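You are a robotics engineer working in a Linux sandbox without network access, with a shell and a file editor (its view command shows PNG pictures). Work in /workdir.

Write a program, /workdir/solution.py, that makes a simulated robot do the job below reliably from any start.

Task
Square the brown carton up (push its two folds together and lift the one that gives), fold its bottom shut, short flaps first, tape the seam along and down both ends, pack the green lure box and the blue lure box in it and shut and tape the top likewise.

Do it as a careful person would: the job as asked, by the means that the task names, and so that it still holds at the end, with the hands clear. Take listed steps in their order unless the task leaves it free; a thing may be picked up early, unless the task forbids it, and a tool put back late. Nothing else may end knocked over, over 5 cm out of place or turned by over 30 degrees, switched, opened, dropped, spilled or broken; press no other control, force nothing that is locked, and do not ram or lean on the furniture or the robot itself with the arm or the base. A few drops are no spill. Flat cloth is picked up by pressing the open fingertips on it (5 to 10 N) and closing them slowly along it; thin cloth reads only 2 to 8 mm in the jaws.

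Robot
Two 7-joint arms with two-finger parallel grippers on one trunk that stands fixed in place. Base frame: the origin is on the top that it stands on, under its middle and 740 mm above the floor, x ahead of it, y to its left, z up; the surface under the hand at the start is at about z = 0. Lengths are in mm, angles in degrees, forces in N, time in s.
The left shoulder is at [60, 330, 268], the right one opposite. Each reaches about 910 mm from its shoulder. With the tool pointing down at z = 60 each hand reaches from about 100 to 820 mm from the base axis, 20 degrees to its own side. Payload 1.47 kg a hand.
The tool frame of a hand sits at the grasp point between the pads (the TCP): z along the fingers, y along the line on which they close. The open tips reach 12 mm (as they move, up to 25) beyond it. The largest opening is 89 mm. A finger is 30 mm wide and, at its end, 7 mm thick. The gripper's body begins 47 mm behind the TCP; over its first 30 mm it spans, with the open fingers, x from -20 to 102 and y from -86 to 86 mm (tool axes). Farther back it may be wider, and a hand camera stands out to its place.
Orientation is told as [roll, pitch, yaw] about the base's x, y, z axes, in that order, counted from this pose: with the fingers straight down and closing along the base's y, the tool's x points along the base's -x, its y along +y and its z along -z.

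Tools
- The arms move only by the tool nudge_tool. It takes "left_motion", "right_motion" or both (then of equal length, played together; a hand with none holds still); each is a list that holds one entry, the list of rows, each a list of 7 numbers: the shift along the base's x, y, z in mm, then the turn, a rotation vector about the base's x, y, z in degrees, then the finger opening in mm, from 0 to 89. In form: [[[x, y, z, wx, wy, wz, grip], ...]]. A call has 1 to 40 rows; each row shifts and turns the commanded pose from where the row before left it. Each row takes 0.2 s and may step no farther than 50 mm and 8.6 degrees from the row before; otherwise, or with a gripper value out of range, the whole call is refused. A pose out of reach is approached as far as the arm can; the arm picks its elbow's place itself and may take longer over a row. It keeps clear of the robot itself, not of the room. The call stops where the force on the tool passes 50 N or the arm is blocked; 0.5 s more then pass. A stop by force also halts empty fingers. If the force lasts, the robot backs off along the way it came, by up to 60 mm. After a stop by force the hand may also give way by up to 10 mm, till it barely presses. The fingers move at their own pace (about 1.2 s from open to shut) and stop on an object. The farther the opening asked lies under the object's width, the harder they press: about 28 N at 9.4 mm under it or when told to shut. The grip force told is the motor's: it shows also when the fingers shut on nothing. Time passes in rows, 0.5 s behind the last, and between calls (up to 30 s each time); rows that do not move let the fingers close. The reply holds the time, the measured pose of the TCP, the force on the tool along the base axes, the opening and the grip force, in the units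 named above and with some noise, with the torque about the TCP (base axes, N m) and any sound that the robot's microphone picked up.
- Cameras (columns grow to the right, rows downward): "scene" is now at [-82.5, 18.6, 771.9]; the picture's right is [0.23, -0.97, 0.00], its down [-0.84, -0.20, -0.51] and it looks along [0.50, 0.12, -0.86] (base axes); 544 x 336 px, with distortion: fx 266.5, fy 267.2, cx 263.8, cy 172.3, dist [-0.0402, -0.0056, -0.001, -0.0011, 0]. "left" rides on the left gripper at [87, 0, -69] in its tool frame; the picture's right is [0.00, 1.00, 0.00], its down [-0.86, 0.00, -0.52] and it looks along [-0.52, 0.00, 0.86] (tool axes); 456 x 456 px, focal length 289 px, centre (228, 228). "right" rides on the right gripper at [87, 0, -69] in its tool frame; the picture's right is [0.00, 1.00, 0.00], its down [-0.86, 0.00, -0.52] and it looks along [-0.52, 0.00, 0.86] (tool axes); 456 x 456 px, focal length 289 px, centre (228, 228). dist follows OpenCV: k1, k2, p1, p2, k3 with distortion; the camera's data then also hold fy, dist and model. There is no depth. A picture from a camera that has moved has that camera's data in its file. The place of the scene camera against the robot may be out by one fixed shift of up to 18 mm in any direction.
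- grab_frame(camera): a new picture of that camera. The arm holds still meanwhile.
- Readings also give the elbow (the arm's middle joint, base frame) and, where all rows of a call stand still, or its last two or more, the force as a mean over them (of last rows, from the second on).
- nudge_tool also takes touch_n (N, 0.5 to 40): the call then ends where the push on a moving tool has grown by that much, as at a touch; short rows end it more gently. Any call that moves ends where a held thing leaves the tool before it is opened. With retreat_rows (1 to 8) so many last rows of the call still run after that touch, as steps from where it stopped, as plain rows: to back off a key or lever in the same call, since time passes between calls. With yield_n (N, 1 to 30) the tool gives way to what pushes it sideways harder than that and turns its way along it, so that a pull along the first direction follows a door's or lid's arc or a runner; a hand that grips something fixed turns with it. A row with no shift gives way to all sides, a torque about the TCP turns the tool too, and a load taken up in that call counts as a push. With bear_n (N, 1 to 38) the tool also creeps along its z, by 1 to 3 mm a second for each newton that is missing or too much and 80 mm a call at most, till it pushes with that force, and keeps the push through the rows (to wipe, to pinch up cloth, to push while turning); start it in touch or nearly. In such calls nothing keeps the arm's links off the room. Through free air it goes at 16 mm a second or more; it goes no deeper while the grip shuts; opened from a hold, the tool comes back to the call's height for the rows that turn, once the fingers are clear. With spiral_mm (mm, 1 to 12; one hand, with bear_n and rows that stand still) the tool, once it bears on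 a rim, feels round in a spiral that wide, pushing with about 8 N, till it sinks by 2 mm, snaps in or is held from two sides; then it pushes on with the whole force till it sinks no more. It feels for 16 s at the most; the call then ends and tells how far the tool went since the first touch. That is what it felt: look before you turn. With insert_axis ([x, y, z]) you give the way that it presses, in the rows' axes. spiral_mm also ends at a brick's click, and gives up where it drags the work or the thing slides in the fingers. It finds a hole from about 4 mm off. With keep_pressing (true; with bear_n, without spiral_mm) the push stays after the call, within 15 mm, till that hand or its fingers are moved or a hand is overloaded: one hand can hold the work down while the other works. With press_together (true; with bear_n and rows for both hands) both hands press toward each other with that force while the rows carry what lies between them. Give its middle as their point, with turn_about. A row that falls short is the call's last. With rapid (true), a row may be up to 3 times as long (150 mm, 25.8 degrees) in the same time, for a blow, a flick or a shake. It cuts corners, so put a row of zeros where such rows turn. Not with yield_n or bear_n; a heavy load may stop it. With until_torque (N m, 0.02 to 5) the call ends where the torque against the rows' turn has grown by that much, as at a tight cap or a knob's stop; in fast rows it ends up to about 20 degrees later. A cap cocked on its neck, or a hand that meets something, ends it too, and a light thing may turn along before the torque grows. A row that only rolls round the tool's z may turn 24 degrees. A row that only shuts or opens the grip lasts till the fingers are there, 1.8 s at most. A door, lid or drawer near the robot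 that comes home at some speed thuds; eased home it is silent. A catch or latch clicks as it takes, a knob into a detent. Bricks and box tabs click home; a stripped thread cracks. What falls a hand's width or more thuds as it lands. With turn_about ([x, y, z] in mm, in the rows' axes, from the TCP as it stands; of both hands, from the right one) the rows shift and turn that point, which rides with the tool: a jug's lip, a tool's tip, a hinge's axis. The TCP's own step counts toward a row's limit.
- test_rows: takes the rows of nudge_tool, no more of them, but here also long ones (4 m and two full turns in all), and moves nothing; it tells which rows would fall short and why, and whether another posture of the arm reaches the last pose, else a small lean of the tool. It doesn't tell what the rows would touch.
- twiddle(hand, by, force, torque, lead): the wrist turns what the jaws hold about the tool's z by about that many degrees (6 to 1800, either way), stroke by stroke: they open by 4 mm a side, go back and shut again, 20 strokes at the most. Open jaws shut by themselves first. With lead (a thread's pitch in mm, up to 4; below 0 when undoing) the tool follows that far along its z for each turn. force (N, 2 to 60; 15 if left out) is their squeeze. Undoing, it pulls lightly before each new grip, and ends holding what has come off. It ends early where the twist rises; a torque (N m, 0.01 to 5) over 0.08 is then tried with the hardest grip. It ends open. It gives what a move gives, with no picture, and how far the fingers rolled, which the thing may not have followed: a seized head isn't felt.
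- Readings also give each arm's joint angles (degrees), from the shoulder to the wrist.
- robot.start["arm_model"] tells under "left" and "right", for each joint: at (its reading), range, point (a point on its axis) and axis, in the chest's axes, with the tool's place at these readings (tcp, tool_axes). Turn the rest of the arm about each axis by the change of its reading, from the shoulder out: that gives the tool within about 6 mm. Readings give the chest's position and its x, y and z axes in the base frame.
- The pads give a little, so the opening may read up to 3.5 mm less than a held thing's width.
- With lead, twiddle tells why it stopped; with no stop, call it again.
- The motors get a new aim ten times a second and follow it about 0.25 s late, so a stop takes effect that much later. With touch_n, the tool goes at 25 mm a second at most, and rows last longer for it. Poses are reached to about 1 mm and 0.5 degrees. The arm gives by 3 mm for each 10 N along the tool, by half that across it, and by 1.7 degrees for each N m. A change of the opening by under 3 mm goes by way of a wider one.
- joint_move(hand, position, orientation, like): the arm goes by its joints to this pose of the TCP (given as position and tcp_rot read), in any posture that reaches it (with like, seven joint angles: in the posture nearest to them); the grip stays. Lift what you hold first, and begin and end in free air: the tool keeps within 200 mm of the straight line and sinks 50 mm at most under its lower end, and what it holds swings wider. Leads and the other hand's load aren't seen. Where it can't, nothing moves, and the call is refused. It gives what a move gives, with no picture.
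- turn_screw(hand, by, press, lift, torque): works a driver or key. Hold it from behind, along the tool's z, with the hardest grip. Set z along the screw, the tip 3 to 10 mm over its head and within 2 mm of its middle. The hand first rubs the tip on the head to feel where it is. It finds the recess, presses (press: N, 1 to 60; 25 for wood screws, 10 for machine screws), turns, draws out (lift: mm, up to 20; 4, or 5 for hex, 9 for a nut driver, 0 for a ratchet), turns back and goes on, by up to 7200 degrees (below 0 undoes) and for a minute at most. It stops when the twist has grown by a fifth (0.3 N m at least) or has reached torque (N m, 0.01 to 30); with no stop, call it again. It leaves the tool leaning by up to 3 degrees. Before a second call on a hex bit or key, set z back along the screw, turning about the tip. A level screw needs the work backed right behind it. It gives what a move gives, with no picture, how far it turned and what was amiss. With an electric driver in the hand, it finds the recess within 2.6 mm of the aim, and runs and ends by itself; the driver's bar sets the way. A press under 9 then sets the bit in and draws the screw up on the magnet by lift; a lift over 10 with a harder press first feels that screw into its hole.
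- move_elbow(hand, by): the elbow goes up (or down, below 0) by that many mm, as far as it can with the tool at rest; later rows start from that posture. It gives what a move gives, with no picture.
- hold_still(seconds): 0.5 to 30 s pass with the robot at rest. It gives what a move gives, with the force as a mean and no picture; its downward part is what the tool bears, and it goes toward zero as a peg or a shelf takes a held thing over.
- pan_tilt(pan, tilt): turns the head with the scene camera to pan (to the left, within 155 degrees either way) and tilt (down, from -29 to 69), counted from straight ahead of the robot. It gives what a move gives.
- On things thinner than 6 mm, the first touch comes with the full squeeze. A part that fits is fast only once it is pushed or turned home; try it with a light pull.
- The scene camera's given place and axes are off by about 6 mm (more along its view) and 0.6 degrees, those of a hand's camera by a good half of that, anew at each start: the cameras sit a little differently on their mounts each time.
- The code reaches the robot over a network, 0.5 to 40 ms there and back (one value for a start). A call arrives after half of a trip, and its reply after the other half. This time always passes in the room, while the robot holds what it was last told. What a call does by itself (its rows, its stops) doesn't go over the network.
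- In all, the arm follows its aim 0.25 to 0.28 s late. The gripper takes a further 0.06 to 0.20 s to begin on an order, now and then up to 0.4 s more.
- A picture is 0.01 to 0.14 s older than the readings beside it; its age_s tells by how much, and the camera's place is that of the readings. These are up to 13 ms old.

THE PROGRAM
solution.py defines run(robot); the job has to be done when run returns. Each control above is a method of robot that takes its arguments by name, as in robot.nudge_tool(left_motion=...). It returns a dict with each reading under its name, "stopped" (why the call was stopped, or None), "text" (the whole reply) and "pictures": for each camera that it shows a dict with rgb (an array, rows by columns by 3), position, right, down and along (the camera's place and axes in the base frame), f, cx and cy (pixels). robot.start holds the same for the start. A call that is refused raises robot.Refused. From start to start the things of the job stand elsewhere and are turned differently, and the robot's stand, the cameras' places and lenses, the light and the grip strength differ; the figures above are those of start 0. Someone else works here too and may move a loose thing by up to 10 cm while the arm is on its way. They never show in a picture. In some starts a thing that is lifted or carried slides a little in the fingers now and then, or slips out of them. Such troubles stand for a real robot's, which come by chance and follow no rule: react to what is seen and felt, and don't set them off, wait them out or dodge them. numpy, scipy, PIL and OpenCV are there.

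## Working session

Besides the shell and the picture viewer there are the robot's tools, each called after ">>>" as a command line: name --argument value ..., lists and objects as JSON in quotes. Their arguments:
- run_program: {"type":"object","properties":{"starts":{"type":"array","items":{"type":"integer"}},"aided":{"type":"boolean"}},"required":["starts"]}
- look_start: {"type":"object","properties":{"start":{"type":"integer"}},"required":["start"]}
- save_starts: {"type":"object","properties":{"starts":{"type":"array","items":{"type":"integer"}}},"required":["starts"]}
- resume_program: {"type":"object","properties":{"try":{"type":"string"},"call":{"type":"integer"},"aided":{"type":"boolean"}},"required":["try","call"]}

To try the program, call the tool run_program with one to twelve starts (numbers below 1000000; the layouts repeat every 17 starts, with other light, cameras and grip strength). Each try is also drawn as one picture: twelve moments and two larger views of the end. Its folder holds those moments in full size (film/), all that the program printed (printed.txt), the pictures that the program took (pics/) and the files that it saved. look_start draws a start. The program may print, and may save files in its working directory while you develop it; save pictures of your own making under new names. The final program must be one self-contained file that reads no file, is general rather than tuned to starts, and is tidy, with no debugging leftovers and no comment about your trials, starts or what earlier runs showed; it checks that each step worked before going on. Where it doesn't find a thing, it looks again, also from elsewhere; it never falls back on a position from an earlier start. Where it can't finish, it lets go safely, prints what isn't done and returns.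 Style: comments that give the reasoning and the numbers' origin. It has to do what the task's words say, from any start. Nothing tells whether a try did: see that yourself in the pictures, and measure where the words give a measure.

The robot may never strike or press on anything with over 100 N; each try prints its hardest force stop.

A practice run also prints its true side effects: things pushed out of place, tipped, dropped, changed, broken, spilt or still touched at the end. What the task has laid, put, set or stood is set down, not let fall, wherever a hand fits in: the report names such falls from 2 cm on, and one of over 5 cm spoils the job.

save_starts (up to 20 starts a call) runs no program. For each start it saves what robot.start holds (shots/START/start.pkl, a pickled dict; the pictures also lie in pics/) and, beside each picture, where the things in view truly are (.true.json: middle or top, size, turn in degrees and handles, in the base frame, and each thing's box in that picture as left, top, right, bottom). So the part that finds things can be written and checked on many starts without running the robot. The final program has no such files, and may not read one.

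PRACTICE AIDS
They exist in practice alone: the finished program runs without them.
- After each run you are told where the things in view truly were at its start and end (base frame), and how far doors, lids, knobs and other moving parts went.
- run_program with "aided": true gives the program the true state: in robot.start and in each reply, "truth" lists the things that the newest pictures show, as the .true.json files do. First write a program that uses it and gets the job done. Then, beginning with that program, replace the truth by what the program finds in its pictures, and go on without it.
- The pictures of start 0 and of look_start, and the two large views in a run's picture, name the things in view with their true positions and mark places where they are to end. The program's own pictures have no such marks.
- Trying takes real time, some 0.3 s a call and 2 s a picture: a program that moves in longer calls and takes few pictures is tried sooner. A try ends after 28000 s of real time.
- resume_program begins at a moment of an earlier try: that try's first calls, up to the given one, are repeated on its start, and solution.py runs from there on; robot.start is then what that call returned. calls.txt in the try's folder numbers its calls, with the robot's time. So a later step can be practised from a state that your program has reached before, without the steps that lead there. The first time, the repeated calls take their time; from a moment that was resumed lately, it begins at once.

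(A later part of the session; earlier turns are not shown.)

```bash
cd /workdir; sed -n 1,340p src/d_job.py
```

```text
# ---------------------------------------------------------------------------------------------
# The job
# ---------------------------------------------------------------------------------------------

# Joint angles that keep each arm out of the other's way and of the head camera's view of the work.
REST = {LEFT: vec(36, -58, -35, 133, -29, 98, 10), RIGHT: vec(15, -38, -30, 126, -17, 87, -8)}
GUN_STATION = vec(265, -500, 0), heading(5)      # where the gun is easy to pick up

# The bench that the carton and the hands round it need; the second block is under the left camera
# while that hand leans back from the rising wall.
WORK_AREA = [block_between((70, -330, 0), (470, 20, 60)), block_between((190, 20, 0), (470, 135, 60)),
             block_between((285, 135, 0), (355, 270, 60))]

HOLD_FORCE = 25.       # holds the carton against the roller's push on an end wall
ROLLER_FORCE = 7.5     # tape takes from 4 N on
GUN_LIFT = vec(20, 10, 170)      # steeply, for the roller points at a basket
TAIL = 41.             # how far the roller runs down each end


class Job:
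    def __init__(self, robot):
        self.rig = Rig(robot)
        self.eyes = Eyes(self.rig)
        self.gun_home = None        # where the gun was found
        self.gun_in_hand = None     # its origin and axes in the right tool's frame
        self.put_back = None        # how to be rid of what a hand is carrying

    def rest(self, *hands):
        for hand in hands:
            if np.abs(self.rig.posture(hand) - REST[hand]).max() > 6:
                self.rig.assume(hand, REST[hand][None])

    def let_go(self):
        """Put down what is being carried, and bring the hands up and away from whatever they touch."""
        rig = self.rig
        put_back, self.put_back = self.put_back, None
        if put_back:
            try:
                put_back()
            except Trouble:
                self.put_back = put_back if any(map(rig.holds, HANDS)) else None
                if self.put_back:
                    raise
        for hand in HANDS:
            rig.load[hand] = NO_LOAD
            if rig.holds(hand):
                rig.set_grip(**{hand: min(rig.width(hand) + 7, 89)})
        for hand in sorted(HANDS, key=lambda hand: -rig.pose[hand][0][2]):
            rise = 280 - rig.pose[hand][0][2]
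            if rise > 0:
                with contextlib.suppress(Trouble):      # as high as it goes will do
                    rig.go(hand, backed_off(rig.pose[hand], 15), shifted(backed_off(rig.pose[hand], 15), Z * rise), step=25)
        self.rest(*sorted(HANDS, key=lambda hand: SIDE[hand] * rig.pose[hand][0][1], reverse=True))

    def tare(self, hand):
        """What a hand reads in free air, with whatever it holds."""
        self.rig.go(hand, self.rig.pose[hand], settle=3)
        return self.rig.force(hand)

    def survey(self):
        rig = self.rig
        rig.call('pan_tilt', pan=0, tilt=62)
        self.rest(*HANDS)
        self.eyes.survey()

    # ----- the lure boxes -----

    @staticmethod
    def on_lure(middle, camera, lean):
        """The pose that holds a lure box across its width, with the pads 18 mm down its sides.

        A hand that must lean away from something also holds the box farther toward that end."""
        return middle - camera * 2.2 * lean + Z * (20 + .1 * lean), upright(camera, -lean)

    def lure_way(self, place, camera, end, lean, height):
        grasp = self.on_lure(place, camera, lean)
        away = level(grasp[0] - self.rig.arm[LEFT].base)        # it rises slantwise, off the left shoulder
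        away *= max(215 / np.linalg.norm(away) - 1, 0) / 190
        return [shifted(grasp, (Z + away) * 120), grasp, shifted(grasp, (Z + away) * height), shifted(end, Z * height), end]

    def plan_lure(self, name, goals, height, leans):
        """How best to take a lure box to one of some goals (middle, camera direction).

        Tells the merit, the hand, the camera's direction on taking it, the lean and the last pose."""
        rig = self.rig
        middle, along = self.eyes.lure(name)
        best = None
        for lean, hand, camera in itertools.product(leans, HANDS, (along, -along)):
            for goal in goals:
                way = self.lure_way(middle, camera, self.on_lure(*goal, lean), lean, height)
                margin = min(rig.margin(hand, way[:2], [rig.things['carton']]), 30)
                if best is not None and margin - .3 * lean < best[0]:
                    break
                merit = min(rig.margin(hand, way), margin) - .3 * lean - .03 * np.linalg.norm(turn_between(way[0][1], way[-1][1]))
                if best is None or merit > best[0]:
                    best = merit, hand, camera, lean, way[-1]
            if best[0] > 22:
                break
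        return best

    def carry_lure(self, name, plan, height, opening):
        rig = self.rig
        _, hand, camera, lean, end = plan
        planned = rig.things[name][0]
        rig.set_grip(**{hand: 80})
        rig.travel(hand, self.lure_way(planned, camera, end, lean, height))
        middle, along = self.eyes.lure(name, hand)
        way = self.lure_way(middle, along * np.sign(along @ camera), end, lean, height)
        if np.linalg.norm(middle - planned) > 40 or abs(along @ camera) < cos(20) or not rig.reaches(hand, way):
            raise Trouble(f'the {name} lure box is not where it was')
        rig.go(hand, shifted(way[1], Z * 40))
        if rig.go(hand, way[1], step=5, touch_n=6):
            raise Trouble(f'the fingers landed on something beside the {name} lure box')
        rig.set_grip(**{hand: 0})
        if abs(rig.width(hand) - LURE_BOX[1]) > 5:
            raise Trouble(f'the {name} lure box is not in the fingers')

        def put(above, pose, opening):
            rig.go(hand, above, step=30)
            rig.go(hand, shifted(pose, Z * 12), step=20)
            if not rig.go(hand, shifted(pose, -Z * 8), step=2.5, touch_n=3):
                raise Trouble('the lure box found no ground')
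            self.put_back, rig.load[hand] = None, NO_LOAD
            rig.set_grip(**{hand: opening})
            rig.shift(hand, Z * max(height, 110), step=25)

        def put_back():
            if rig.holds(hand):
                rig.go(hand, (level(rig.pose[hand][0], way[2][0][2]), rig.pose[hand][1]), step=30)
                put(way[2], way[1], 75)

        del rig.things[name]
        rig.load[hand] = np.array([[x, 0, 20, 30] for x in (-60, 0, 60)])
        self.put_back = put_back
        rig.go(hand, way[2], step=30)
        put(way[3], end, opening)
        self.rest(hand)

    def parking_place(self, name, sweep):
        """The nearest place on the left where a lure box is in nobody's way."""
        here = self.rig.things[name]
        others = [block for other, block in self.rig.things.items() if other != name]
        others.append(block_between((-100, 270, 0), (120, 395, 200)))      # the left arm's foot
        places = [lure_block(vec(x, y, 0), heading(yaw))
                  for x in range(70, 311, 15) for y in range(60, 361, 15) for yaw in (0, 30, 60, 90, 120, 150)]
        # Within 215 of the left arm's foot a box is hard to take up again.
        places.sort(key=lambda place: np.linalg.norm(place[0] - here[0]) + 60 * (1 - abs(place[1][:, 0] @ here[1][:, 0]))
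                    + 6 * max(215 - np.linalg.norm(level(place[0] - self.rig.arm[LEFT].base)), 0))
        for place in places:
            if (rim(place)[:, 1].max() < 385 and all(gap_between(place, block) > 6 for block in WORK_AREA + sweep)
                    and all(gap_between(place, block) > 22 for block in others + ROOM[5:])):
                return place[0], place[1][:, 0]
        raise Trouble(f'there is no room to set the {name} lure box aside')

    def set_aside(self, name, sweep):
        goal, along = self.parking_place(name, sweep)
        goals = [(level(goal, LURE_BOX[2] / 2), along * sign) for sign in (1, -1)]
        self.carry_lure(name, self.plan_lure(name, goals, 42, (0, 14, 26)), 42, 75)

    def make_room(self):
        """Set aside the lure boxes that lie where the carton will be dragged and worked on."""
        rig = self.rig
        for _ in range(4):
            sweep = [flat_block(*place) for place in self.drag_way(*self.eyes.lying()[:2], 10)]
            for name in LURES:
                self.eyes.lure(name)
            in_the_way = [name for name in LURES if min(gap_between(rig.things[name], block) for block in WORK_AREA + sweep) < 0]
            if not in_the_way:
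                return
            name = max(in_the_way, key=lambda name: rig.things[name][0][1])
            self.set_aside(name, sweep)
        raise Trouble('the lure boxes stay in the way')

    # ----- squaring the carton up -----

    def drag_way(self, fold, across, count):
        """Places (left fold, direction) that the flat carton passes on its way to be squared.

        It turns about the fingers, and keeps back where a corner would swing into the leaflet."""
        turn = wrap(90 - yaw_of(across))
        start, end = fold - across * DRAG_AT, SQUARING_FOLD - Y * DRAG_AT
        way = []
        for t in np.linspace(0, 1, count + 1):
            direction = rot(Z, turn * t) @ across
            fold_now = start + (end - start) * t + direction * DRAG_AT
            beyond = rim(flat_block(fold_now, direction))[:, 0].max() - SQUARING_FOLD[0] - HALF_OPEN
            way.append((fold_now - X * max(beyond, 0) * (t > 0), direction))
        return way

    def place_flat(self):
        """Slide the flat carton under two fingertips to where both hands can work on its folds."""
        rig = self.rig
        for attempt in range(5):
            fold, across, _ = self.eyes.lying()
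            if np.linalg.norm(fold - SQUARING_FOLD) < 15 and abs(wrap(90 - yaw_of(across))) < 4:
                return
            way = self.drag_way(fold, across, 10)
            options = [[on_tips(place - direction * DRAG_AT + Z * 13, upright(direction * sign), 89) for place, direction in way]
                       for sign in (-1, 1)]
            poses = max(options, key=lambda poses: rig.margin(LEFT, [shifted(poses[0], Z * 110)] + poses))
            rig.travel(LEFT, [shifted(poses[0], Z * 110)] + poses)
            rig.go(LEFT, shifted(poses[0], Z * 8), grip=89)
            if not rig.go(LEFT, shifted(poses[0], -Z * 14), step=3, touch_n=3):
                raise Trouble('the fingers did not meet the carton')
            rig.go(LEFT, *[(level(tcp, rig.pose[LEFT][0][2]), axes) for tcp, axes in poses[1:]], step=15, bear_n=8)
            rig.pose[LEFT] = rig.measured(LEFT)
            rig.shift(LEFT, Z * 120)
            self.rest(LEFT)
        raise Trouble('the flat carton does not slide into place')

    def aim_camera(self):
        """The head camera's place is only known to 20 mm. The left hand's camera looks at the flat carton
        from two opposite sides, so that its own small error cancels, and the head's is set by that."""
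        fold, across, _ = self.eyes.lying()
        views = []
        for side in (X, -X):
            self.rig.travel(LEFT, [looking_down(level(fold - across * FLAT / 2, 380), side)])
            views.append(self.eyes.picture(LEFT))
        self.rest(LEFT)
        self.eyes.calibrate(views)

    def square_up(self):
        """The left fingers stop the left fold; the right ones push the other, which gives, and lift it."""
        rig = self.rig
        fold, across, _ = self.eyes.lying()

        def edge_at(point, axes):
            return point - axes @ vec(-15, 0, tip_length(0)), axes

        def lifted(angle):
            """The right fold swings about the crease 150 away; the fingers stay pressed into it by the bite."""
            bite = np.interp(angle, (2, 6, 14, 30, 80, 110), (19, 19, 9, 5, 5, 0))
            radius = np.interp(angle, (80, 120), (SHORT, SHORT - 15))
            return across * (bite - radius * cos(angle) - CARD * sin(angle)) + Z * radius * sin(angle)

        def swing(*angles):
            rig.go(RIGHT, *[shifted(touch, across * 19 + lifted(angle) - lifted(2)) for angle in np.hstack(angles)])

        stop = edge_at(fold + Z * 2, upright(across, 2))
        leant = [edge_at(fold + Z * (1 + 30 * sin(lean)), upright(across, lean)) for lean in range(6, 27, 4)]
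        pusher = edge_at(fold - across * FLAT + Z, upright(-across, -3))
        rig.set_grip(left=0, right=0)
        before = {LEFT: shifted(stop, across * 12), RIGHT: shifted(pusher, -across * 12)}
        rig.travel(LEFT, [shifted(before[LEFT], Z * 130), stop] + leant)
        rig.travel(RIGHT, [shifted(before[RIGHT], Z * 130), pusher] + [
            shifted(pusher, lifted(angle) - lifted(0)) for angle in (30, 60, 98)], mind_other=False)
        rig.move({hand: [shifted(before[hand], Z * 8), before[hand]] for hand in HANDS}, step=25)
        rig.go(LEFT, stop, step=5)
        if not rig.shift(RIGHT, across * 30, step=3, touch_n=8):
            raise Trouble('the fingers did not meet the folds')
        touch = rig.pose[RIGHT]
        rig.shift(RIGHT, across * 19, step=3)
        swing(np.linspace(3, 8, 7), np.linspace(10.5, 55, 17))
        rig.go(LEFT, *leant)       # the left wall is coming up where the hand was
        swing(np.linspace(58, 98, 15))
        rig.wait(30)               # creases that are held past square spring back less
        swing(np.linspace(95, 30, 23))
        rig.move({RIGHT: [shifted(rig.pose[RIGHT], (Z - across) * 30), shifted(rig.pose[RIGHT], Z * 170 - across * 50)],
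                  LEFT: [shifted(rig.pose[LEFT], (Z + across) * 30), (fold + across * 60 + Z * 200, upright(across))]})
        self.rest(RIGHT, LEFT)

    def stand_up(self):
        """Take the opened carton by a bottom flap and stand it bottom up."""
        rig = self.rig
        fold, across, opened = self.eyes.lying()
        if opened < 30:
            raise Trouble('the carton did not open')
        ahead = np.cross(across, Z)
        crease = fold + (Z - across) * CARD / 2
        # The hand comes down at 59 degrees onto the flap's end, so that it is still above the carton
        # after a quarter turn. Its body cannot lean with the wall by more than 32 degrees.
        square = attitude(ahead * cos(59) - Z * sin(59), Z)
        square_at = crease - ahead * (HALF_OPEN - 2) + Z * 100
        pinch = swung((square_at, square), crease, rot(ahead, 90 - opened))[0], rot(ahead, min(90 - opened, 32)) @ square
        righted = [swung((square_at, square), crease, rot(ahead, lean)) for lean in np.linspace(min(90 - opened, 32), 0, 6)]
        middle, aim = crease - across * (LONG - CARD) / 2 + Z * (SHORT - CARD) / 2, vec(250, WORK_PLACE[1], 0)
        turned = []
        for t in np.linspace(0, 1, 13):
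            place = level(middle + (aim - middle) * t, np.interp(t, (0, .5, 1), (115, 200, 200)))
            turn = rot(Z, wrap(90 - yaw_of(across)) * t) @ rot(across, 90 * t)
            turned.append((place + turn @ (square_at - middle), turn @ square))
        # Hanging from one flap, the carton droops by 6 degrees.
        hanging = swung(turned[-1], turned[-1][0] - Z * 80, rot(X, -5.8))
        hanging = level(hanging[0], 2 * HALF_OPEN + 22), hanging[1]
        above = shifted(backed_off(pinch, 55), vec(5, 10, 40))
        rig.set_grip(left=65)
        rig.travel(LEFT, [above, pinch] + righted + turned + [hanging])
        rig.go(LEFT, backed_off(pinch, 40))
        rig.go(LEFT, pinch, step=15)
        rig.set_grip(left=0)
        if not 2 < rig.width(LEFT) < 7:
            raise Trouble('the flap is not in the fingers')

        def set_down():
            if rig.holds(LEFT) and not rig.shift(LEFT, -Z * 220, step=4, touch_n=2):
                raise Trouble('the carton found no ground')

        rig.load[LEFT], self.put_back = np.array([[0, 0, 0, 20]]), set_down
        rig.go(LEFT, *righted, *turned, hanging)
        set_down()
        rig.load[LEFT], self.put_back = NO_LOAD, None
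        rig.set_grip(left=50)
        rig.shift(LEFT, vec(20, 0, 100))
        rig.things['carton'] = Carton(aim, Y, HALF_OPEN).block(2 * HALF_OPEN)
        self.rest(LEFT)

    def set_square(self):
        """The carton still stands as a rhomboid: shear it past square by its end flaps till it stays."""
        beyond = 40.        # creases that are held for 20 s spring back by about so much
        for _ in range(4):
            carton = self.eyes.standing(HALF_OPEN, skewed=True)
            if abs(carton.skew) < 3 and carton.in_place():
                return
            self.shear(carton, 0 if abs(carton.skew) < 3 else -np.sign(carton.skew) * beyond)
            beyond += 2
        raise Trouble('the carton does not stay square')

    def shear(self, carton, skew):
        """Pinch both end flaps, shear the carton so far, and leave it square at the work place."""
        rig = self.rig

        def pinch(hand, middle, across, skew):
            along = rot(Z, 90 + skew) @ across
            return level(middle + along * SIDE[hand] * (LONG + CARD) / 2, 2 * HALF_OPEN - 13), upright(across)

        def way(hand, one, other):
            (a, b), (c, d), (e, f) = zip(one, other)
            return [pinch(hand, a + (b - a) * t, unit(c + (d - c) * t), e + (f - e) * t) for t in np.linspace(0, 1, 19)]

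        found, beyond, square = (carton.middle, carton.across, carton.skew), (vec(230, WORK_PLACE[1], 0), X, skew), (WORK_PLACE, X, 0)
        rig.set_grip(left=70, right=70)
        for hand in HANDS:
            rig.travel(hand, [shifted(pinch(hand, *found), Z * 80)] + [pinch(hand, *state) for state in (found, beyond, square)], mind_other=False)
        rig.move({hand: [shifted(pinch(hand, *found), Z * 35)] for hand in HANDS})
        if rig.move({hand: [pinch(hand, *found)] for hand in HANDS}, step=5, touch_n=5):
            raise Trouble('the fingers landed on a flap')
        rig.set_grip(left=0, right=0)
        if not all(2 < rig.width(hand) < 7 for hand in HANDS):
            raise Trouble('the flaps are not in the fingers')
```

```bash
cd /workdir; sed -n 340,660p src/d_job.py
```

```text
            raise Trouble('the flaps are not in the fingers')
        if skew:
            rig.move({hand: way(hand, found, beyond) for hand in HANDS})
            rig.wait(20)
        rig.move({hand: way(hand, beyond if skew else found, square) for hand in HANDS})
        rig.set_grip(left=50, right=50)
        rig.move({hand: [shifted(rig.pose[hand], Z * 80)] for hand in HANDS})
        rig.things['carton'] = Carton(WORK_PLACE, Y, HALF_OPEN).block(2 * HALF_OPEN)
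        self.rest(RIGHT, LEFT)

    # ----- the flaps -----

    def fold_pair(self, carton, outward, lean, opening, radius, angle, back):
        """Fold two facing flaps at once, so that the pushes cancel and the light carton stays put."""
        rig = self.rig

        def at(hand, angle):
            return carton.on_flap(outward[hand], upright(outward[hand], lean), angle, radius, opening)

        rig.set_grip(left=opening, right=opening)
        for hand in (RIGHT, LEFT):
            rig.travel(hand, [shifted(at(hand, 0), outward[hand] * 20 + Z * 70), at(hand, 0), at(hand, angle)])
        rig.move({hand: [shifted(at(hand, 0), outward[hand] * 15)]
                  + [at(hand, a) for a in np.arange(0, angle + 1, 6)] for hand in HANDS})
        rig.wait(3)
        if min(np.linalg.norm(rig.force(hand)) for hand in HANDS) < 2:
            raise Trouble('a hand has missed its flap')
        rig.move({hand: [at(hand, a) for a in np.linspace(angle, back, 8)]
                  + [shifted(at(hand, back), outward[hand] * 30 + Z * 100)] for hand in HANDS})

    def fold_short_flaps(self):
        """Creases give back 65 degrees, and the long flaps jam on short ones that stand up by over 5."""
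        carton = self.eyes.standing(HALF_OPEN)
        self.fold_pair(carton, {LEFT: carton.along, RIGHT: -carton.along}, 12, 0, 60, 150, 65)
        self.rest(RIGHT, LEFT)

    def fold_long_flaps(self):
        carton = self.eyes.standing(HALF_OPEN)
        self.fold_pair(carton, {LEFT: -carton.ahead, RIGHT: carton.ahead}, 14, 60, 52, 78, 35)
        self.rest(RIGHT, LEFT)

    def fold_top(self):
        """The goods leave no room to fold the short flaps past flat, so they spring up again unless
        the left hand holds them down until the far long flap lies over them."""
        rig = self.rig
        carton = self.eyes.standing(HALF_SHUT)
        along, ahead = carton.along, carton.ahead

        def holder(angle):      # its left finger folds the left flap; at the end its right one is on the other
            tips = carton.at(-10, (LONG + CARD) / 2 - 64 * sin(angle) - 44.5 + 2 * cos(angle),
                             carton.waist + SHORT_CREASE + 64 * cos(angle) + 2 * sin(angle))
            return on_tips(tips, upright(ahead, -20), 89)

        def short(angle):
            return carton.on_flap(-along, upright(-along, 30), angle, 62, aside=35)

        def far(angle):
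            return carton.on_flap(ahead, upright(ahead, 28), angle, 64, aside=-70)

        def near(angle):
            return carton.on_flap(-ahead, upright(-ahead, 14), angle, 52, 60, aside=-70)

        rig.set_grip(left=89, right=0)
        rig.travel(LEFT, [shifted(holder(0), along * 15 + Z * 80), holder(0), holder(97)])
        rig.travel(RIGHT, [shifted(short(0), Z * 80 - along * 20), short(0), short(97)])
        rig.move({LEFT: [shifted(holder(0), along * 15)] + [holder(a) for a in np.linspace(0, 45, 9)],
                  RIGHT: [shifted(short(0), -along * 15)] + [short(a) for a in np.linspace(0, 45, 9)]})
        rig.go(RIGHT, *[short(a) for a in np.linspace(50, 93, 9)])
        rig.go(LEFT, *[holder(a) for a in np.linspace(50, 93, 9)])
        rig.go(RIGHT, shifted(short(93), Z * 25 - along * 10), shifted(short(93), Z * 140 - along * 70), step=25)
        rig.press(LEFT, -Z, HOLD_FORCE, 3, 30)
        self.eyes.debug()
        rig.travel(RIGHT, [shifted(far(0), ahead * 20 + Z * 70), far(0), far(50)], mind_other=False)
        rig.go(RIGHT, shifted(far(0), ahead * 15), *[far(a) for a in np.linspace(0, 54, 10)])
        self.eyes.debug()
        rig.go(LEFT, shifted(rig.pose[LEFT], Z * 20 - ahead * 7), shifted(rig.pose[LEFT], Z * 110 - ahead * 35 + along * 40), step=15)
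        rig.go(RIGHT, *[far(a) for a in np.linspace(60, 88, 6)])
        rig.press(RIGHT, -Z, HOLD_FORCE, 3, 20)
        self.eyes.debug()
        rig.set_grip(left=60)
        rig.travel(LEFT, [shifted(near(0), Z * 70 - ahead * 25), near(0), near(78)], mind_other=False)
        rig.go(LEFT, shifted(near(0), -ahead * 20), *[near(a) for a in np.linspace(0, 78, 14)])
        rig.wait(3)
        self.eyes.debug()
        rig.move({hand: [flap(a) for a in np.linspace(78, 35, 8)] + [shifted(flap(35), outward * 20 + Z * 100)]
                  for hand, flap, outward in ((LEFT, near, -ahead), (RIGHT, far, ahead))})
        self.rest(RIGHT, LEFT)

    # ----- taping -----

    def grip_gun(self, grasp_at, rest_of_way):
        """Close the right fingers on the gun's handle, after a last look from close by."""
        rig = self.rig
        place = self.eyes.gun()
        rig.set_grip(right=60)
        rig.travel(RIGHT, [shifted(backed_off(grasp_at(*place), 45), Z * 45), grasp_at(*place)] + rest_of_way(*place))
        seen = self.eyes.gun()
        if np.linalg.norm(seen[0] - place[0]) > 25 or seen[1] @ place[1] < cos(12):
            raise Trouble('the tape gun is not where it was')
        if self.gun_home is None:
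            self.gun_home = seen
        rig.go(RIGHT, backed_off(grasp_at(*seen), 45))
        if rig.go(RIGHT, grasp_at(*seen), step=5, touch_n=6):
            raise Trouble('the fingers landed on the tape gun')
        rig.set_grip(right=0)
        if abs(rig.width(RIGHT) - HANDLE_SIZE[1]) > 4:
            raise Trouble('the tape gun is not in the fingers')
        del rig.things['gun']
        return seen

    def release_gun(self):
        rig = self.rig
        self.put_back, rig.load[RIGHT] = None, NO_LOAD
        rig.set_grip(right=55)
        rig.go(RIGHT, backed_off(rig.pose[RIGHT], 40), shifted(backed_off(rig.pose[RIGHT], 45), Z * 50), step=25)
        self.rest(RIGHT)

    def slide_gun(self, goal):
        """Draw the gun over the bench, with the wrist ahead of the fingers and so away from the shoulder."""
        def grasp_at(origin, forward):
            return origin + gun_axes(forward) @ (GUN_GRASP - X * 25), upright(-forward, -25)

        self.grip_gun(grasp_at, lambda *_: [grasp_at(*goal)])
        self.rig.go(RIGHT, grasp_at(*goal), step=10)
        self.release_gun()

    def take_gun(self):
        """The fingers slant by 40 degrees along the handle, so that the wrist is above the gun while taping."""
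        rig = self.rig

        def grasp_at(origin, forward):
            return origin + gun_axes(forward) @ GUN_GRASP, upright(forward, -40)

        grasp = grasp_at(*self.eyes.gun())
        if rig.margin(RIGHT, [shifted(backed_off(grasp, 45), Z * 45), grasp, shifted(grasp, GUN_LIFT)]) < 15:
            self.slide_gun(GUN_STATION)
        place = self.grip_gun(grasp_at, lambda *place: [shifted(grasp_at(*place), GUN_LIFT)])
        axes = upright(X, -40).T
        self.hold_gun(-axes @ GUN_GRASP, axes)
        self.put_back = lambda: rig.holds(RIGHT) and self.return_gun(*place)
        rig.shift(RIGHT, GUN_LIFT, step=30)
        self.hold_gun(*self.eyes.held_gun(*self.gun_in_hand))      # its weight turns it in the fingers

    def hold_gun(self, origin, axes):
        self.gun_in_hand = origin, axes
        self.rig.load[RIGHT] = np.array([[*(origin + axes @ vec(*at)), radius] for *at, radius in GUN_BALLS])

    def return_gun(self, place, forward):
        rig = self.rig
        self.hold_gun(*self.eyes.held_gun(*self.gun_in_hand))
        origin, axes = self.gun_in_hand
        tool = gun_axes(forward) @ axes.T
        end = place - tool @ origin, tool
        rig.travel(RIGHT, [shifted(end, GUN_LIFT), shifted(end, Z * 20), end, backed_off(end, 45)])
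        rig.go(RIGHT, shifted(end, Z * 20), step=30)
        if not rig.shift(RIGHT, -Z * 45, step=3, touch_n=5):
            raise Trouble('the tape gun found no ground')
        self.release_gun()

    def tidy_gun(self):
        for _ in range(3):
            origin, forward = self.eyes.gun()
            if np.linalg.norm(origin - self.gun_home[0]) < 25 and forward @ self.gun_home[1] > cos(15):
                return
            self.slide_gun(self.gun_home)
        raise Trouble('the tape gun is not back in its place')

    def roller_at(self, point, way, rise):
        """The right hand's pose for the roller's middle at a point, the handle risen so far from the way ahead."""
        forward, axle = -way * cos(rise) - Z * sin(rise), np.cross(Z, way)
        gun = np.column_stack([forward, np.cross(axle, forward), axle])
        origin, axes = self.gun_in_hand
        tool = gun @ axes.T
        return point - tool @ (origin + axes @ ROLLER_AT), tool

    def tape(self, waist):
        """A short piece first tacks the long flaps down, so that the left hand can get off the seam.
        Then one strip runs up the left end, along the seam and down the right end."""
        rig = self.rig
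        self.take_gun()
        carton = self.eyes.standing(waist)
        way, top, out = -carton.along, carton.top, END + ROLLER_RADIUS

        def gun(along, height, rise):
            return self.roller_at(carton.at(0, along, top + height), way, rise)

        def back():
            return [gun(-100, 60, 45), gun(END, 45, 60), gun(out + 20, 10, 82), gun(out + 10, -TAIL, 92)]

        def roll(by, count, push, stiffness):
            rig.press(RIGHT, push, ROLLER_FORCE, stiffness, 30, free)
            for _ in range(count):
                rig.shift(RIGHT, by / count, step=6, settle=2)
                rig.press(RIGHT, push, ROLLER_FORCE, stiffness, 12, free)

        def shutting(angle):
            """A fingertip on each long flap, 50 from its crease."""
            opening = min(SHORT - 100 * sin(angle), 89)
            return on_tips(carton.at(0, 80, top + 50 * cos(angle)), upright(carton.along, 14), opening), opening

        rig.set_grip(left=89)
        rig.travel(LEFT, [shifted(shutting(0)[0], Z * 60), shutting(90)[0]])
        for angle in (30, 45, 57, 70, 85):
            pose, opening = shutting(angle)
            rig.go(LEFT, pose, grip=opening, step=8)
        rig.press(LEFT, -Z, HOLD_FORCE, 3, 30)
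        self.eyes.debug()
        rig.travel(RIGHT, [gun(-70, 90, 45), gun(-10, 12, 45), gun(-190, 80, 45)] + back() + [
            gun(out, 15, 80), gun(-END, 12, 45), gun(-out, -TAIL, 40), gun(-out - 110, 110, 40)], mind_other=False)
        rig.go(RIGHT, gun(-10, 22, 45), step=25)
        free = self.tare(RIGHT)
        roll(way * 90, 2, -Z, 1.8)
        rig.go(RIGHT, gun(-110, 30, 45), gun(-190, 80, 45), step=20)
        rig.shift(LEFT, Z * 60, step=20)
        self.eyes.debug()

        # Now the left hand bears on the near flap's crease, where the gun passes it.
        rig.things['carton'] = carton.block(top)
        hold = on_tips(carton.at(-66, 20, top), upright(-carton.ahead, 28), 89)
        rig.set_grip(left=89)
        rig.travel(LEFT, [shifted(hold, Z * 60), hold])
        rig.go(LEFT, shifted(hold, Z * 3), step=15)
        rig.press(LEFT, -Z, HOLD_FORCE, 3, 30)
        self.hold_gun(*self.eyes.held_gun(*self.gun_in_hand))
        rig.go(RIGHT, *back(), step=30)
        free = self.tare(RIGHT)
        roll(Z * (TAIL - 12), 2, way, 1.2)
        self.eyes.debug()
        # Round each corner the roller is lifted off, for it would jam on the step between wall and flaps.
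        rig.go(RIGHT, gun(out + 4, -12, 92), gun(out + 4, 18, 80), gun(END - 17, 18, 55), step=12)
        roll(way * (2 * END - 30), 5, -Z, 1.9)
        self.eyes.debug()
        rig.go(RIGHT, gun(13 - END, 18, 50), gun(-out - 4, 18, 40), gun(-out - 4, -13, 40), step=12)
        roll(-Z * (TAIL - 13), 2, -way, 1.7)
        self.eyes.debug()
        # Drawn off the wall, the tape parts on the blade.
        rig.go(RIGHT, gun(-out - 30, -TAIL, 40), gun(-out - 80, 70 - TAIL, 40), gun(-out - 110, 110, 40), step=20)
        rig.go(LEFT, shifted(hold, Z * 30), shifted(hold, Z * 80), step=20)
        self.rest(LEFT)
        self.put_back()
        self.eyes.gun()

    # ----- turning over and packing -----

    def turn_over(self):
        """Squeeze the end walls between the fingertips and roll the carton toward the robot."""
        rig = self.rig
        carton = self.eyes.standing(HALF_OPEN)
        squeeze = {LEFT: 0., RIGHT: 0.}

        def at(hand, t, gap=0.):
            # The wrists stay above and ahead of the fingertips all the way, so the hands tilt over
            # from one edge of their tips to the other.
            yaw = rot(Z, wrap(90 - yaw_of(carton.along)) * t)
            inward, up = -SIDE[hand] * (yaw @ carton.along), yaw @ rot(carton.along, 20 - 180 * t) @ Z
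            tilt = np.interp(t, (0, .42, 1), (45, 0, -38))
            axes, edge = attitude(inward * cos(tilt) - up * sin(tilt), -up), 15 * np.sign(tilt)
            middle = carton.middle + (WORK_PLACE - carton.middle) * t + X * 50 * sin(180 * t)
            middle[2] = np.interp(t, (0, .15, .5, .8, 1), (HALF_OPEN, 155, 185, 140, HALF_SHUT + 10))
            touch = middle - inward * (END + gap - squeeze[hand]) + up * edge
            return touch - axes @ vec(-edge, 0, tip_length(60)), axes

        def keep_squeeze(t):
            for _ in range(10):
                missing = 14 - sum(SIDE[hand] * rig.force(hand)[1] for hand in HANDS) / 2
                if abs(missing) < 2.5:
                    return
                for hand in HANDS:
                    squeeze[hand] += np.clip(missing / 5, -2, 2)
                rig.move({hand: [at(hand, t)] for hand in HANDS}, settle=2)
            raise Trouble('the hands find no hold on the carton')

        rig.set_grip(left=60, right=60)
        for hand in HANDS:
            rig.travel(hand, [shifted(at(hand, 0, 40), Z * 80)] + [at(hand, t) for t in np.linspace(0, 1, 13)])
        rig.move({hand: [at(hand, 0, 25), at(hand, 0, 4)] for hand in HANDS}, step=20)
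        rig.move({hand: [at(hand, 0)] for hand in HANDS}, step=2, settle=2)
        keep_squeeze(0)
        for leg in np.linspace(0, 1, 31)[1:].reshape(6, 5):
            rig.move({hand: [at(hand, t) for t in leg] for hand in HANDS}, step=15, settle=2)
            self.eyes.debug()
            keep_squeeze(leg[-1])
        free = sum(rig.force(hand)[2] for hand in HANDS)
        for _ in range(12):
            rig.move({hand: [shifted(rig.pose[hand], -Z * 2)] for hand in HANDS}, settle=3)
            if sum(rig.force(hand)[2] for hand in HANDS) > free + 3:
                break
        rig.move({hand: [shifted(rig.pose[hand], Y * SIDE[hand] * 20), shifted(rig.pose[hand], vec(0, SIDE[hand] * 40, 130))]
                  for hand in HANDS}, step=20)
        rig.things['carton'] = Carton(WORK_PLACE, Y, HALF_SHUT).block(HALF_SHUT + HALF_OPEN)
        self.rest(RIGHT, LEFT)

    def pack(self, name):
        """The knuckles are as wide as the carton, and would lift it on their way out. So the hand goes
        in turned by 30 degrees, which leaves 4 mm on each side, and one box lies on the other."""
        for _ in range(2):
            carton = self.eyes.standing(HALF_SHUT)
            height = 2 * CARD + LURE_BOX[2] * (LURES.index(name) + .5)
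            goals = [(carton.at(0, -6 * sign, height), rot(Z, 30) @ carton.along * sign) for sign in (1, -1)]
            plan = self.plan_lure(name, goals, 190, (0,))
            if plan[0] > 5:
                return self.carry_lure(name, plan, 190, 56)
            self.set_aside(name, [])
        raise Trouble(f'no hand can take the {name} lure box upright')

    def steps(self):
        return [('look over the bench', self.survey), ('make room', self.make_room),
                ('slide the carton into place', self.place_flat), ('set the head camera', self.aim_camera),
                ('square the carton up', self.square_up), ('stand it bottom up', self.stand_up),
                ('set it square', self.set_square), ('fold the short bottom flaps', self.fold_short_flaps),
                ('fold the long bottom flaps', self.fold_long_flaps), ('tape the bottom', lambda: self.tape(HALF_OPEN)),
                ('turn the carton over', self.turn_over), ('pack the green lure box', lambda: self.pack('green')),
                ('pack the blue lure box', lambda: self.pack('blue')), ('fold the top', self.fold_top),
                ('tape the top', lambda: self.tape(HALF_SHUT)), ('put the tape gun back', self.tidy_gun)]
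```

```bash
cd /workdir; cat dev/b dev/pr dev/ff dev/harness.py dev/truth_eyes.py dev/vis0.py dev/last dev/crop dev/mont.py dev/ov.py
```

```text
#!/bin/bash
# b first last call0 [extra files]: build solution.py
cd /workdir; f=$1; l=$2; c=$3; shift 3
( cat src/a_geom.py src/b_arm.py ${EYES:-dev/truth_eyes.py} src/d_job.py dev/harness.py; for x in "$@"; do cat dev/$x; done; echo "FIRST,LAST,CALL0=$f,$l,$c" ) > solution.py; python3 -m py_compile solution.py && echo ok
#!/bin/bash
# print latest run's printed.txt
d=$(ls -d /workdir/runs/* | sort | tail -${N:-1} | head -1); echo $d; cut -c1-${W:-230} $d/log.txt; tail -3 $d/printed.txt | cut -c1-200
#!/bin/bash
cd /workdir/dev; (python3 fake.py 0 1 2 3 4 5 6 7 > /tmp/f1 2>&1 &  python3 fake.py 8 9 10 11 12 13 14 15 16 > /tmp/f2 2>&1; wait); cat /tmp/f1 /tmp/f2 | sed 's/ sim [0-9]* cpu [0-9.]* {[^}]*}//' | grep -v "{'arms': (-1[47], '\(roll\|fold_top\)[^)]*)[^)]*)} $\|{'arms': (-17" | cut -c1-200

_log=open('log.txt','w')
np.set_printoptions(precision=1,suppress=True,linewidth=220)
def log(*a):
    _log.write(' '.join(f'{v:.1f}' if isinstance(v,float) else str(v) for v in a)+'\n'); _log.flush()
_N=[0];_STEP=[0]
_call=Rig.call
def _logged(self,control,**k):
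    n=len(self.sounds); r=_call(self,control,**k); _N[0]+=1
    if control=='grab_frame':
        import pickle
        pickle.dump(dict(camera=k['camera'],pic=r['pictures'][k['camera']],last={a:b for a,b in self.last.items() if a not in('pictures','text')},step=_STEP[0]),open(f'frame_{_N[0]:03d}.pkl','wb'))
    else:
        hs=[h for h in HANDS if h+'_motion' in k or k.get('hand')==h]
        log(f"#{_N[0]} {r['time_s']:.0f}s",control[:5],*[f"{h[0].upper()} {np.round(self.measured(h)[0]).astype(int)} F{self.force(h)} w{self.width(h)}"+(f" q{self.posture(h).astype(int)}" if control=='joint_move' else '') for h in hs],
            {a:b for a,b in k.items() if a in('touch_n','bear_n')} or '',*self.sounds[n:],'' if not r['stopped'] else 'STOP '+r['stopped'][11:75], '')
        if 'out of reach' in r['text']: log('   !!',[l for l in r['text'].split('\n') if 'out of reach' in l],self.posture(LEFT),self.posture(RIGHT))
    return r
Rig.call=_logged
def run(robot):
    import pickle,traceback
    if 'arm_model' not in robot.start or 'chest position' not in robot.start:
        d=pickle.load(open('/workdir/shots/7/start.pkl','rb'))
        for k in('arm_model','chest position'): robot.start.setdefault(k,d[k])
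    _N[0]=CALL0
    job=Job(robot)
    try:
        if FIRST: prepare(job)
        for i,(name,step) in enumerate(job.steps()):
            if FIRST<=i<=LAST: 
                log('=====',i,name,'call',_N[0]); _STEP[0]=i
                for attempt in range(3):
                    try: step(); break
                    except Trouble as t:
                        log('TROUBLE',t,[f.line[:60] for f in traceback.extract_tb(t.__traceback__)[1:3]]); job.eyes.debug(); job.let_go()
                else: break
        log('===== end call',_N[0])
    except Exception:
        log(*[l for l in traceback.format_exc().split('\n') if '~~' not in l and '^^' not in l and 'File' not in l][-7:]); job.eyes.debug()
def prepare(job):
    e=job.eyes; e.look(); job.gun_home=GUN_STATION
    for f in(lambda:e.lure('green',look=0),lambda:e.lure('blue',look=0),lambda:e.gun(0)):
        try: f()
        except StopIteration: pass
    for h in HANDS:
        if job.rig.last[h+'_grip_force']>10: job.rig.opening[h]=0

class Eyes:
    """dev: everything from the truth"""
    def __init__(s,rig): s.rig=rig; s.mem={}
    def look(s,cam='scene'):
        s.rig.call('grab_frame',camera=cam); s.mem={k:v for k,v in s.mem.items() if 'carton' not in k}
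        for t in s.rig.last.get('truth',[]): s.mem[t['name']]=t
    def T(s,key): return next(t for n,t in s.mem.items() if n.endswith(key))
    def survey(s):
        s.look()
        s.look(RIGHT); s.look(LEFT); s.look()
        for n in LURES: s.lure(n,look=0)
        s.gun(0); s.flat(0)
    def picture(s,cam): s.look(cam)
    def calibrate(s,views): s.look()
    def held_gun(s,origin,axes):
        s.look(RIGHT); axes=upright(X,-46).T; return -axes@GUN_GRASP,axes
    def lure(s,name,hand=None,look=1):
        if look: s.look(hand or 'scene')
        t=s.T(name+' lure box'); m,a=vec(*t['centre']),heading(t['yaw']); s.rig.things[name]=lure_block(m,a); return m,a
    def gun(s,look=1):
        if look: s.look(RIGHT)
        t=s.T('tape gun'); a=heading(t['yaw']); c=level(t['centre'])
        s.rig.things['gun']=(c+Z*29,np.column_stack([a,np.cross(Z,a),Z]),vec(154,63,29)); return c,a
    def flat(s,look=1):
        if look: s.look()
        w=s.T('inside'); u=heading(w['yaw']+180); f=level(w['top'])+np.cross(u,Z)*37+u*(110 if s.theta() is None or s.theta()<10 else 115.5)
        s.rig.things['carton']=flat_block(f,u); return f,u
    def lying(s):
        f,u=s.flat(); th=s.theta()
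        log('lying',f,yaw_of(u),th)
        if th>10: b=flat_block(f,u); s.rig.things['carton']=(b[0]+Z*55,b[1],b[2]+Z*55)
        return f,u,th
    def theta(s):
        for k,f in (('back wall',lambda a:180-a),('left wall',lambda a:a),('right wall',lambda a:a)):
            for n,t in s.mem.items():
                if n.endswith(k): return f(t['now'])
    def standing(s,waist,skewed=False):
        s.look(); s.brief(); th=s.theta() or 90
        f=s.mem.get('brown carton'); 
        if f: u=heading(f['yaw']); u*=np.sign(u[1]); a=np.cross(u,Z); m=level(f['centre'])+(a*sin(th)-u*cos(th))*77*(1 if waist>100 else -1)
        else:
            f=s.T('inside'); u=heading(f['yaw']); u*=np.sign(u[1]); a=np.cross(u,Z); m=level(f['top'])-a*77+(a*sin(th)-u*cos(th))*77
        c=Carton(m,u,waist,90-th if skewed else 0)
        s.rig.things['carton']=c.block(waist+HALF_OPEN); log('standing',c.middle,yaw_of(u),90.-th); return c
    def brief(s):
        out=[]
        for t in s.rig.last.get('truth',[]):
            n=t['name']
            if 'brown carton ' in n and 'now' in t:
                if 'left wall' in n or 'right wall' in n or (abs(t['now'])<4 and 'flap' in n): continue
                n=''.join(w[0] for w in n.replace('brown carton ','').split())
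                out.append(f"{n}:{t['now']}"+(f"@{[int(v) for v in t['centre']]}".replace(' ','') if n in('bw','lw') else ''))
            elif 'inside' in n: out.append(f"in@{t['top']}y{t['yaw']}".replace(' ',''))
            elif n=='brown carton' or ('lure' in n and np.linalg.norm(vec(*t['centre'])[:2]-WORK_PLACE[:2])<120): out.append(f"{n[:5]}@{[int(v) for v in t['centre']]}y{t['yaw']}t{t['tilt']}".replace(' ',''))
        log('  T',' '.join(sorted(out)))
    def debug(s):
        s.look(); s.brief()
import numpy as np, cv2, json
def load(f):
    c=json.load(open(f[:-4]+'.json'))
    for k in('position','right','down','along'): c[k]=np.array(c[k],float)
    c['rgb']=cv2.imread(f)[:,:,::-1].copy(); return c
def project(c,P):
    d=np.asarray(P,float)-c['position']; z=d@c['along']; x=d@c['right']/z; y=d@c['down']/z
    if 'dist' in c:
        k1,k2,p1,p2,k3=c['dist']; r=x*x+y*y; g=1+k1*r+k2*r*r+k3*r**3
        x,y=x*g+2*p1*x*y+p2*(r+2*x*x),y*g+p1*(r+2*y*y)+2*p2*x*y
    return np.stack([c['cx']+c['f']*x,c['cy']+c.get('fy',c['f'])*y],-1)
def ray(c,px):
    px=np.asarray(px,float); x=(px[...,0]-c['cx'])/c['f']; y=(px[...,1]-c['cy'])/c.get('fy',c['f'])
    return x[...,None]*c['right']+y[...,None]*c['down']+c['along']
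def tri(obs):
    M=np.zeros((3,3));v=np.zeros(3)
    for c,px in obs:
        d=ray(c,px);d/=np.linalg.norm(d);Q=np.eye(3)-np.outer(d,d);M+=Q;v+=Q@c['position']
    p=np.linalg.solve(M,v); return p,[np.round(project(c,p)-px,1) for c,px in obs]
def ortho(c,o,ex,ey,xr,yr,s=1):
    gx,gy=np.meshgrid(np.arange(xr[0],xr[1],1/s),np.arange(yr[1],yr[0],-1/s))
    px=project(c,np.array(o,float)+gx[...,None]*np.array(ex)+gy[...,None]*np.array(ey)).astype(np.float32)-.5
    return cv2.remap(c['rgb'],px[...,0],px[...,1],cv2.INTER_CUBIC)
def grid(im,xr,yr,s,step=10):
    im=np.clip(im[:,:,::-1]*min(2.5,220/np.percentile(im,99)),0,255).astype(np.uint8).copy()
    for x in range(int(np.ceil(xr[0]/step))*step,int(xr[1]),step):
        for y in range(int(np.ceil(yr[0]/step))*step,int(yr[1]),step):
            cv2.circle(im,(int((x-xr[0])*s),int((yr[1]-y)*s)),1,(255,255,0),-1)
        if x%(2*step)==0: cv2.putText(im,str(x),(int((x-xr[0])*s)-10,12),0,.4,(0,255,255),1)
    for y in range(int(np.ceil(yr[0]/step))*step,int(yr[1]),step):
        if y%(2*step)==0: cv2.putText(im,str(y),(0,int((yr[1]-y)*s)+4),0,.4,(0,255,255),1)
    return im
#!/bin/bash
# last cols scale pattern : montage of latest run's pictures
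rm -f /workdir/v/a.png; d=$(ls -d /workdir/runs/* | sort | tail -1)
python3 /workdir/dev/mont.py /workdir/v/a.png $1 $2 $(ls $d/pics/*${3}.png | grep -v /000_ | tail -${4:-99})
#!/usr/bin/env python3
# crop x0 y0 x1 y1 scale cols pattern [n]
import sys,glob,cv2,numpy as np
x0,y0,x1,y1=map(int,sys.argv[1:5]);sc=float(sys.argv[5]);cols=int(sys.argv[6])
d=sorted(glob.glob('/workdir/runs/*'))[-1]
fs=sorted(f for f in glob.glob(d+'/pics/*'+sys.argv[7]+'.png') if '/000_' not in f)[-int(sys.argv[8]) if len(sys.argv)>8 else 0:]
im=[cv2.putText(cv2.resize(cv2.imread(f)[y0:y1,x0:x1],None,fx=sc,fy=sc,interpolation=cv2.INTER_CUBIC),f.split('/')[-1][:-4],(3,12),0,.4,(0,255,255)) for f in fs]
while len(im)%cols: im.append(im[0]*0)
cv2.imwrite('/workdir/v/a.png',np.vstack([np.hstack(im[i:i+cols]) for i in range(0,len(im),cols)]))
import sys,cv2,numpy as np,glob,os
# usage: mont.py out cols scale files...
out=sys.argv[1];cols=int(sys.argv[2]);sc=float(sys.argv[3]);fs=sys.argv[4:]
ims=[]
for f in fs:
    im=cv2.imread(f)
    g=min(2.2,215/np.percentile(im,99.3))
    im=np.clip(im*g,0,255).astype(np.uint8)
    im=cv2.resize(im,None,fx=sc,fy=sc,interpolation=cv2.INTER_CUBIC if sc>1 else cv2.INTER_AREA)
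    cv2.putText(im,os.path.basename(f)[:-4],(3,14),0,.5,(0,255,255),1)
    ims.append(im)
H=max(i.shape[0] for i in ims);W=max(i.shape[1] for i in ims)
ims=[cv2.copyMakeBorder(i,0,H-i.shape[0],0,W-i.shape[1],0) for i in ims]
while len(ims)%cols: ims.append(ims[0]*0)
cv2.imwrite(out,np.vstack([np.hstack(ims[i:i+cols]) for i in range(0,len(ims),cols)]))
import sys,glob; sys.argv=['x']; exec(open('/workdir/dev/fake.py').read().split("if __name__")[0]); exec(open('/workdir/dev/vis0.py').read())
r=Fake(7); rig=r.rig=Rig(r)
def draw(c,qs,S=2):
    im=np.clip(cv2.resize(c['rgb'][:,:,::-1],None,fx=S,fy=S,interpolation=cv2.INTER_CUBIC)*1.3,0,255).astype(np.uint8)
    for h,q in qs.items():
        m,rad=rig.arm[h].balls(np.array(q,float)[None],FINGER_BALLS)
        for p,R in zip(m[0],rad):
            d=p-c['position']; u=unit(np.cross(d,Z+X*.01)); v=np.cross(unit(d),u)
            ring=np.array([p+R*(u*cos(a)+v*sin(a)) for a in range(0,360,15)])
            if ((ring-c['position'])@c['along']).min()>60: cv2.polylines(im,[(project(c,ring)*S).astype(np.int32)],True,(0,255,0),1)
        j=rig.arm[h].forward(np.array(q,float)[None])
        for k in(1,3,5):
            a=j[2][0,k]; cv2.arrowedLine(im,*[tuple((project(c,x)*S).astype(int)) for x in(a,a+j[3][0,k]*100)],(0,0,255),2)
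    return im
a=draw(load(sorted(glob.glob('/workdir/runs/053_start7/pics/*scene.png'))[-1]),{LEFT:[-28,-41.5,1.1,135.3,.5,86.1,-27.3],RIGHT:[71.3,-1.8,13.5,121.6,.4,60.3,-95.3]})
b=draw(load('/workdir/shots/7/pics/000_scene.png'),{h:r.start[h+'_joint angles'] for h in HANDS})
cv2.imwrite('/workdir/v/a.png',np.vstack([a,b]))
```

```bash
cd /workdir/dev && ./b 0 99 0; df -h /workdir | tail -1; nproc; free -g
```

```text
ok
/dev/vda        252G  1.5G   80G   2% /
2
               total        used        free      shared  buff/cache   available
Mem:               3           0           3           0           0           3
Swap:              0           0           0
```

>>> run_program --starts '[7,0]' --aided true

```text
start 7: the program ran to its end; ended at 302 s after 151 calls; force stops 0; side effects: none; picture: runs/058_start7/film.png
truly, at the start (base frame, mm): green lure box middle [192.0, 120.0, 16.0], turned 162.0 degrees; brown carton inside top [113.0, -149.0, 79.0], turned -72.0 degrees; blue lure box middle [249.0, 267.0, 16.0], turned 92.0 degrees; carton leaflet middle [596.0, -173.0, 133.0], turned -96.0 degrees; brown carton back top flap middle [272.0, -254.0, 11.0], turned to 0.0 degrees (shut 90.0, open 0.0); yellow wiping cloth middle [581.0, 176.0, 22.0]; brown carton back wall middle [195.0, -280.0, 11.0], turned to 178.0 degrees (shut 90.0, open 0.0); brown carton front top flap middle [225.0, -112.0, 2.0], turned to 0.0 degrees (shut 90.0, open 0.0); brown carton left top flap middle [210.0, -80.0, 8.0], turned to 0.0 degrees (shut 90.0, open 0.0); red sock middle [437.0, 363.0, 22.0]; red tape gun middle [275.0, -505.0, 29.0], turned 17.0 degrees; washing basket middle [622.0, 264.0, 25.0], turned -90.0 degrees;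 brown carton back bottom flap middle [118.0, -305.0, 11.0], turned to 0.0 degrees (shut 90.0, open 0.0); brown carton left wall middle [137.0, -104.0, 8.0], turned to 2.0 degrees (shut 90.0, open 0.0); blue wiping cloth middle [623.0, 319.0, 21.0]
truly, at the end (base frame, mm): brown carton middle [225.0, -34.0, 119.0], turned -90.0 degrees; green lure box middle [100.0, 120.0, 16.0], turned 180.0 degrees; brown carton inside top [302.0, -34.0, 156.0], turned -90.0 degrees; blue lure box middle [249.0, 267.0, 16.0], turned 92.0 degrees; red tape gun middle [267.0, -603.0, 29.0], turned 41.0 degrees; red sock middle [437.0, 363.0, 22.0]; red sock middle [421.0, -670.0, 24.0]; brown carton right bottom flap middle [302.0, -109.0, 160.0], turned to 86.9 degrees (shut 90.0, open 0.0); brown carton left wall middle [303.0, 77.0, 119.0], turned to 89.2 degrees (shut 90.0, open 0.0); teal t-shirt middle [626.0, -579.0, 39.0]; shirt basket middle [622.0, -576.0, 35.0], turned -90.0 degrees; brown carton left bottom flap middle [302.0, 39.0, 160.0], turned to 86.7 degrees (shut 90.0, open 0.0)
truly, parts that move: brown carton back top flap turns from 90 (shut) to 0 (open) degrees: 0 at the start, -0.4 to 1.5 on the way, 0.8 at the end; brown carton back wall turns from 90 (shut) to 0 (open) degrees: 178 at the start, 49.9 to 178 on the way, 90.8 at the end; brown carton front top flap turns from 90 (shut) to 0 (open) degrees: 0 at the start, 0 to 1.5 on the way, 0.6 at the end; brown carton left top flap turns from 90 (shut) to 0 (open) degrees: 0 at the start, 0 to 0.4 on the way, 0.3 at the end; brown carton back bottom flap turns from 90 (shut) to 0 (open) degrees: 0 at the start, 0 to 74 on the way, 40.5 at the end; brown carton left wall turns from 90 (shut) to 0 (open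) degrees: 2 at the start, 2 to 130.1 on the way, 89.2 at the end; brown carton right top flap turns from 90 (shut) to 0 (open) degrees: -0 at the start, -0 to -0 on the way, -0 at the end; brown carton right wall turns from 90 (shut) to 0 (open) degrees: 2 at the start, 2 to 130.1 on the way, 89.2 at the end

start 0: the program ran to its end; ended at 10 s after 10 calls; force stops 0; side effects: none; picture: runs/058_start0/film.png
truly, at the start (base frame, mm): green lure box middle [296.0, 145.0, 16.0], turned 12.0 degrees; brown carton inside top [203.0, -73.0, 79.0], turned -3.0 degrees; blue lure box middle [223.0, 287.0, 16.0], turned 149.0 degrees; carton leaflet middle [585.0, -163.0, 133.0], turned -86.0 degrees; red sock middle [437.0, 363.0, 22.0]; blue wiping cloth middle [624.0, 318.0, 21.0]; yellow wiping cloth middle [581.0, 176.0, 22.0]; washing basket middle [622.0, 264.0, 25.0], turned -90.0 degrees; teal t-shirt middle [626.0, -580.0, 39.0]; shirt basket middle [622.0, -576.0, 35.0], turned -90.0 degrees; brown carton back bottom flap middle [350.0, -125.0, 11.0], turned to 0.0 degrees (shut 90.0, open 0.0); brown carton back top flap middle [358.0, 38.0, 11.0], turned to 0.0 degrees (shut 90.0, open 0.0); brown carton back wall middle [354.0, -43.0, 11.0], turned to 178.0 degrees (shut 90.0, open 0.0); red sock middle [420.0, -670.0, 24.0]; brown carton front top flap middle [209.0, 45.0, 2.0], turned to 0.0 degrees (shut 90.0, open 0.0)
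truly, at the end (base frame, mm): green lure box middle [296.0, 145.0, 16.0], turned 12.0 degrees; brown carton inside top [203.0, -73.0, 79.0], turned -3.0 degrees; blue lure box middle [223.0, 287.0, 16.0], turned 149.0 degrees; red tape gun middle [189.0, -512.0, 29.0], turned 12.0 degrees; red sock middle [437.0, 363.0, 22.0]; red sock middle [420.0, -670.0, 24.0]; teal t-shirt middle [626.0, -580.0, 39.0]; shirt basket middle [622.0, -576.0, 35.0], turned -90.0 degrees
truly, parts that move: brown carton back bottom flap turns from 90 (shut) to 0 (open) degrees: 0 at the start, 0 to 0 on the way, 0 at the end; brown carton back top flap turns from 90 (shut) to 0 (open) degrees: 0 at the start, 0 to 0 on the way, 0 at the end; brown carton back wall turns from 90 (shut) to 0 (open) degrees: 178 at the start, 178 to 178 on the way, 178 at the end; brown carton front top flap turns from 90 (shut) to 0 (open) degrees: 0 at the start, 0 to 0 on the way, 0 at the end; brown carton front bottom flap turns from 90 (shut) to 0 (open) degrees: 0 at the start, 0 to 0 on the way, 0 at the end; brown carton left bottom flap turns from 90 (shut) to 0 (open) degrees: 0 at the start, 0 to 0 on the way, 0 at the end; brown carton left wall turns from 90 (shut) to 0 (open) degrees: 2 at the start, 2 to 2 on the way, 2 at the end
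```

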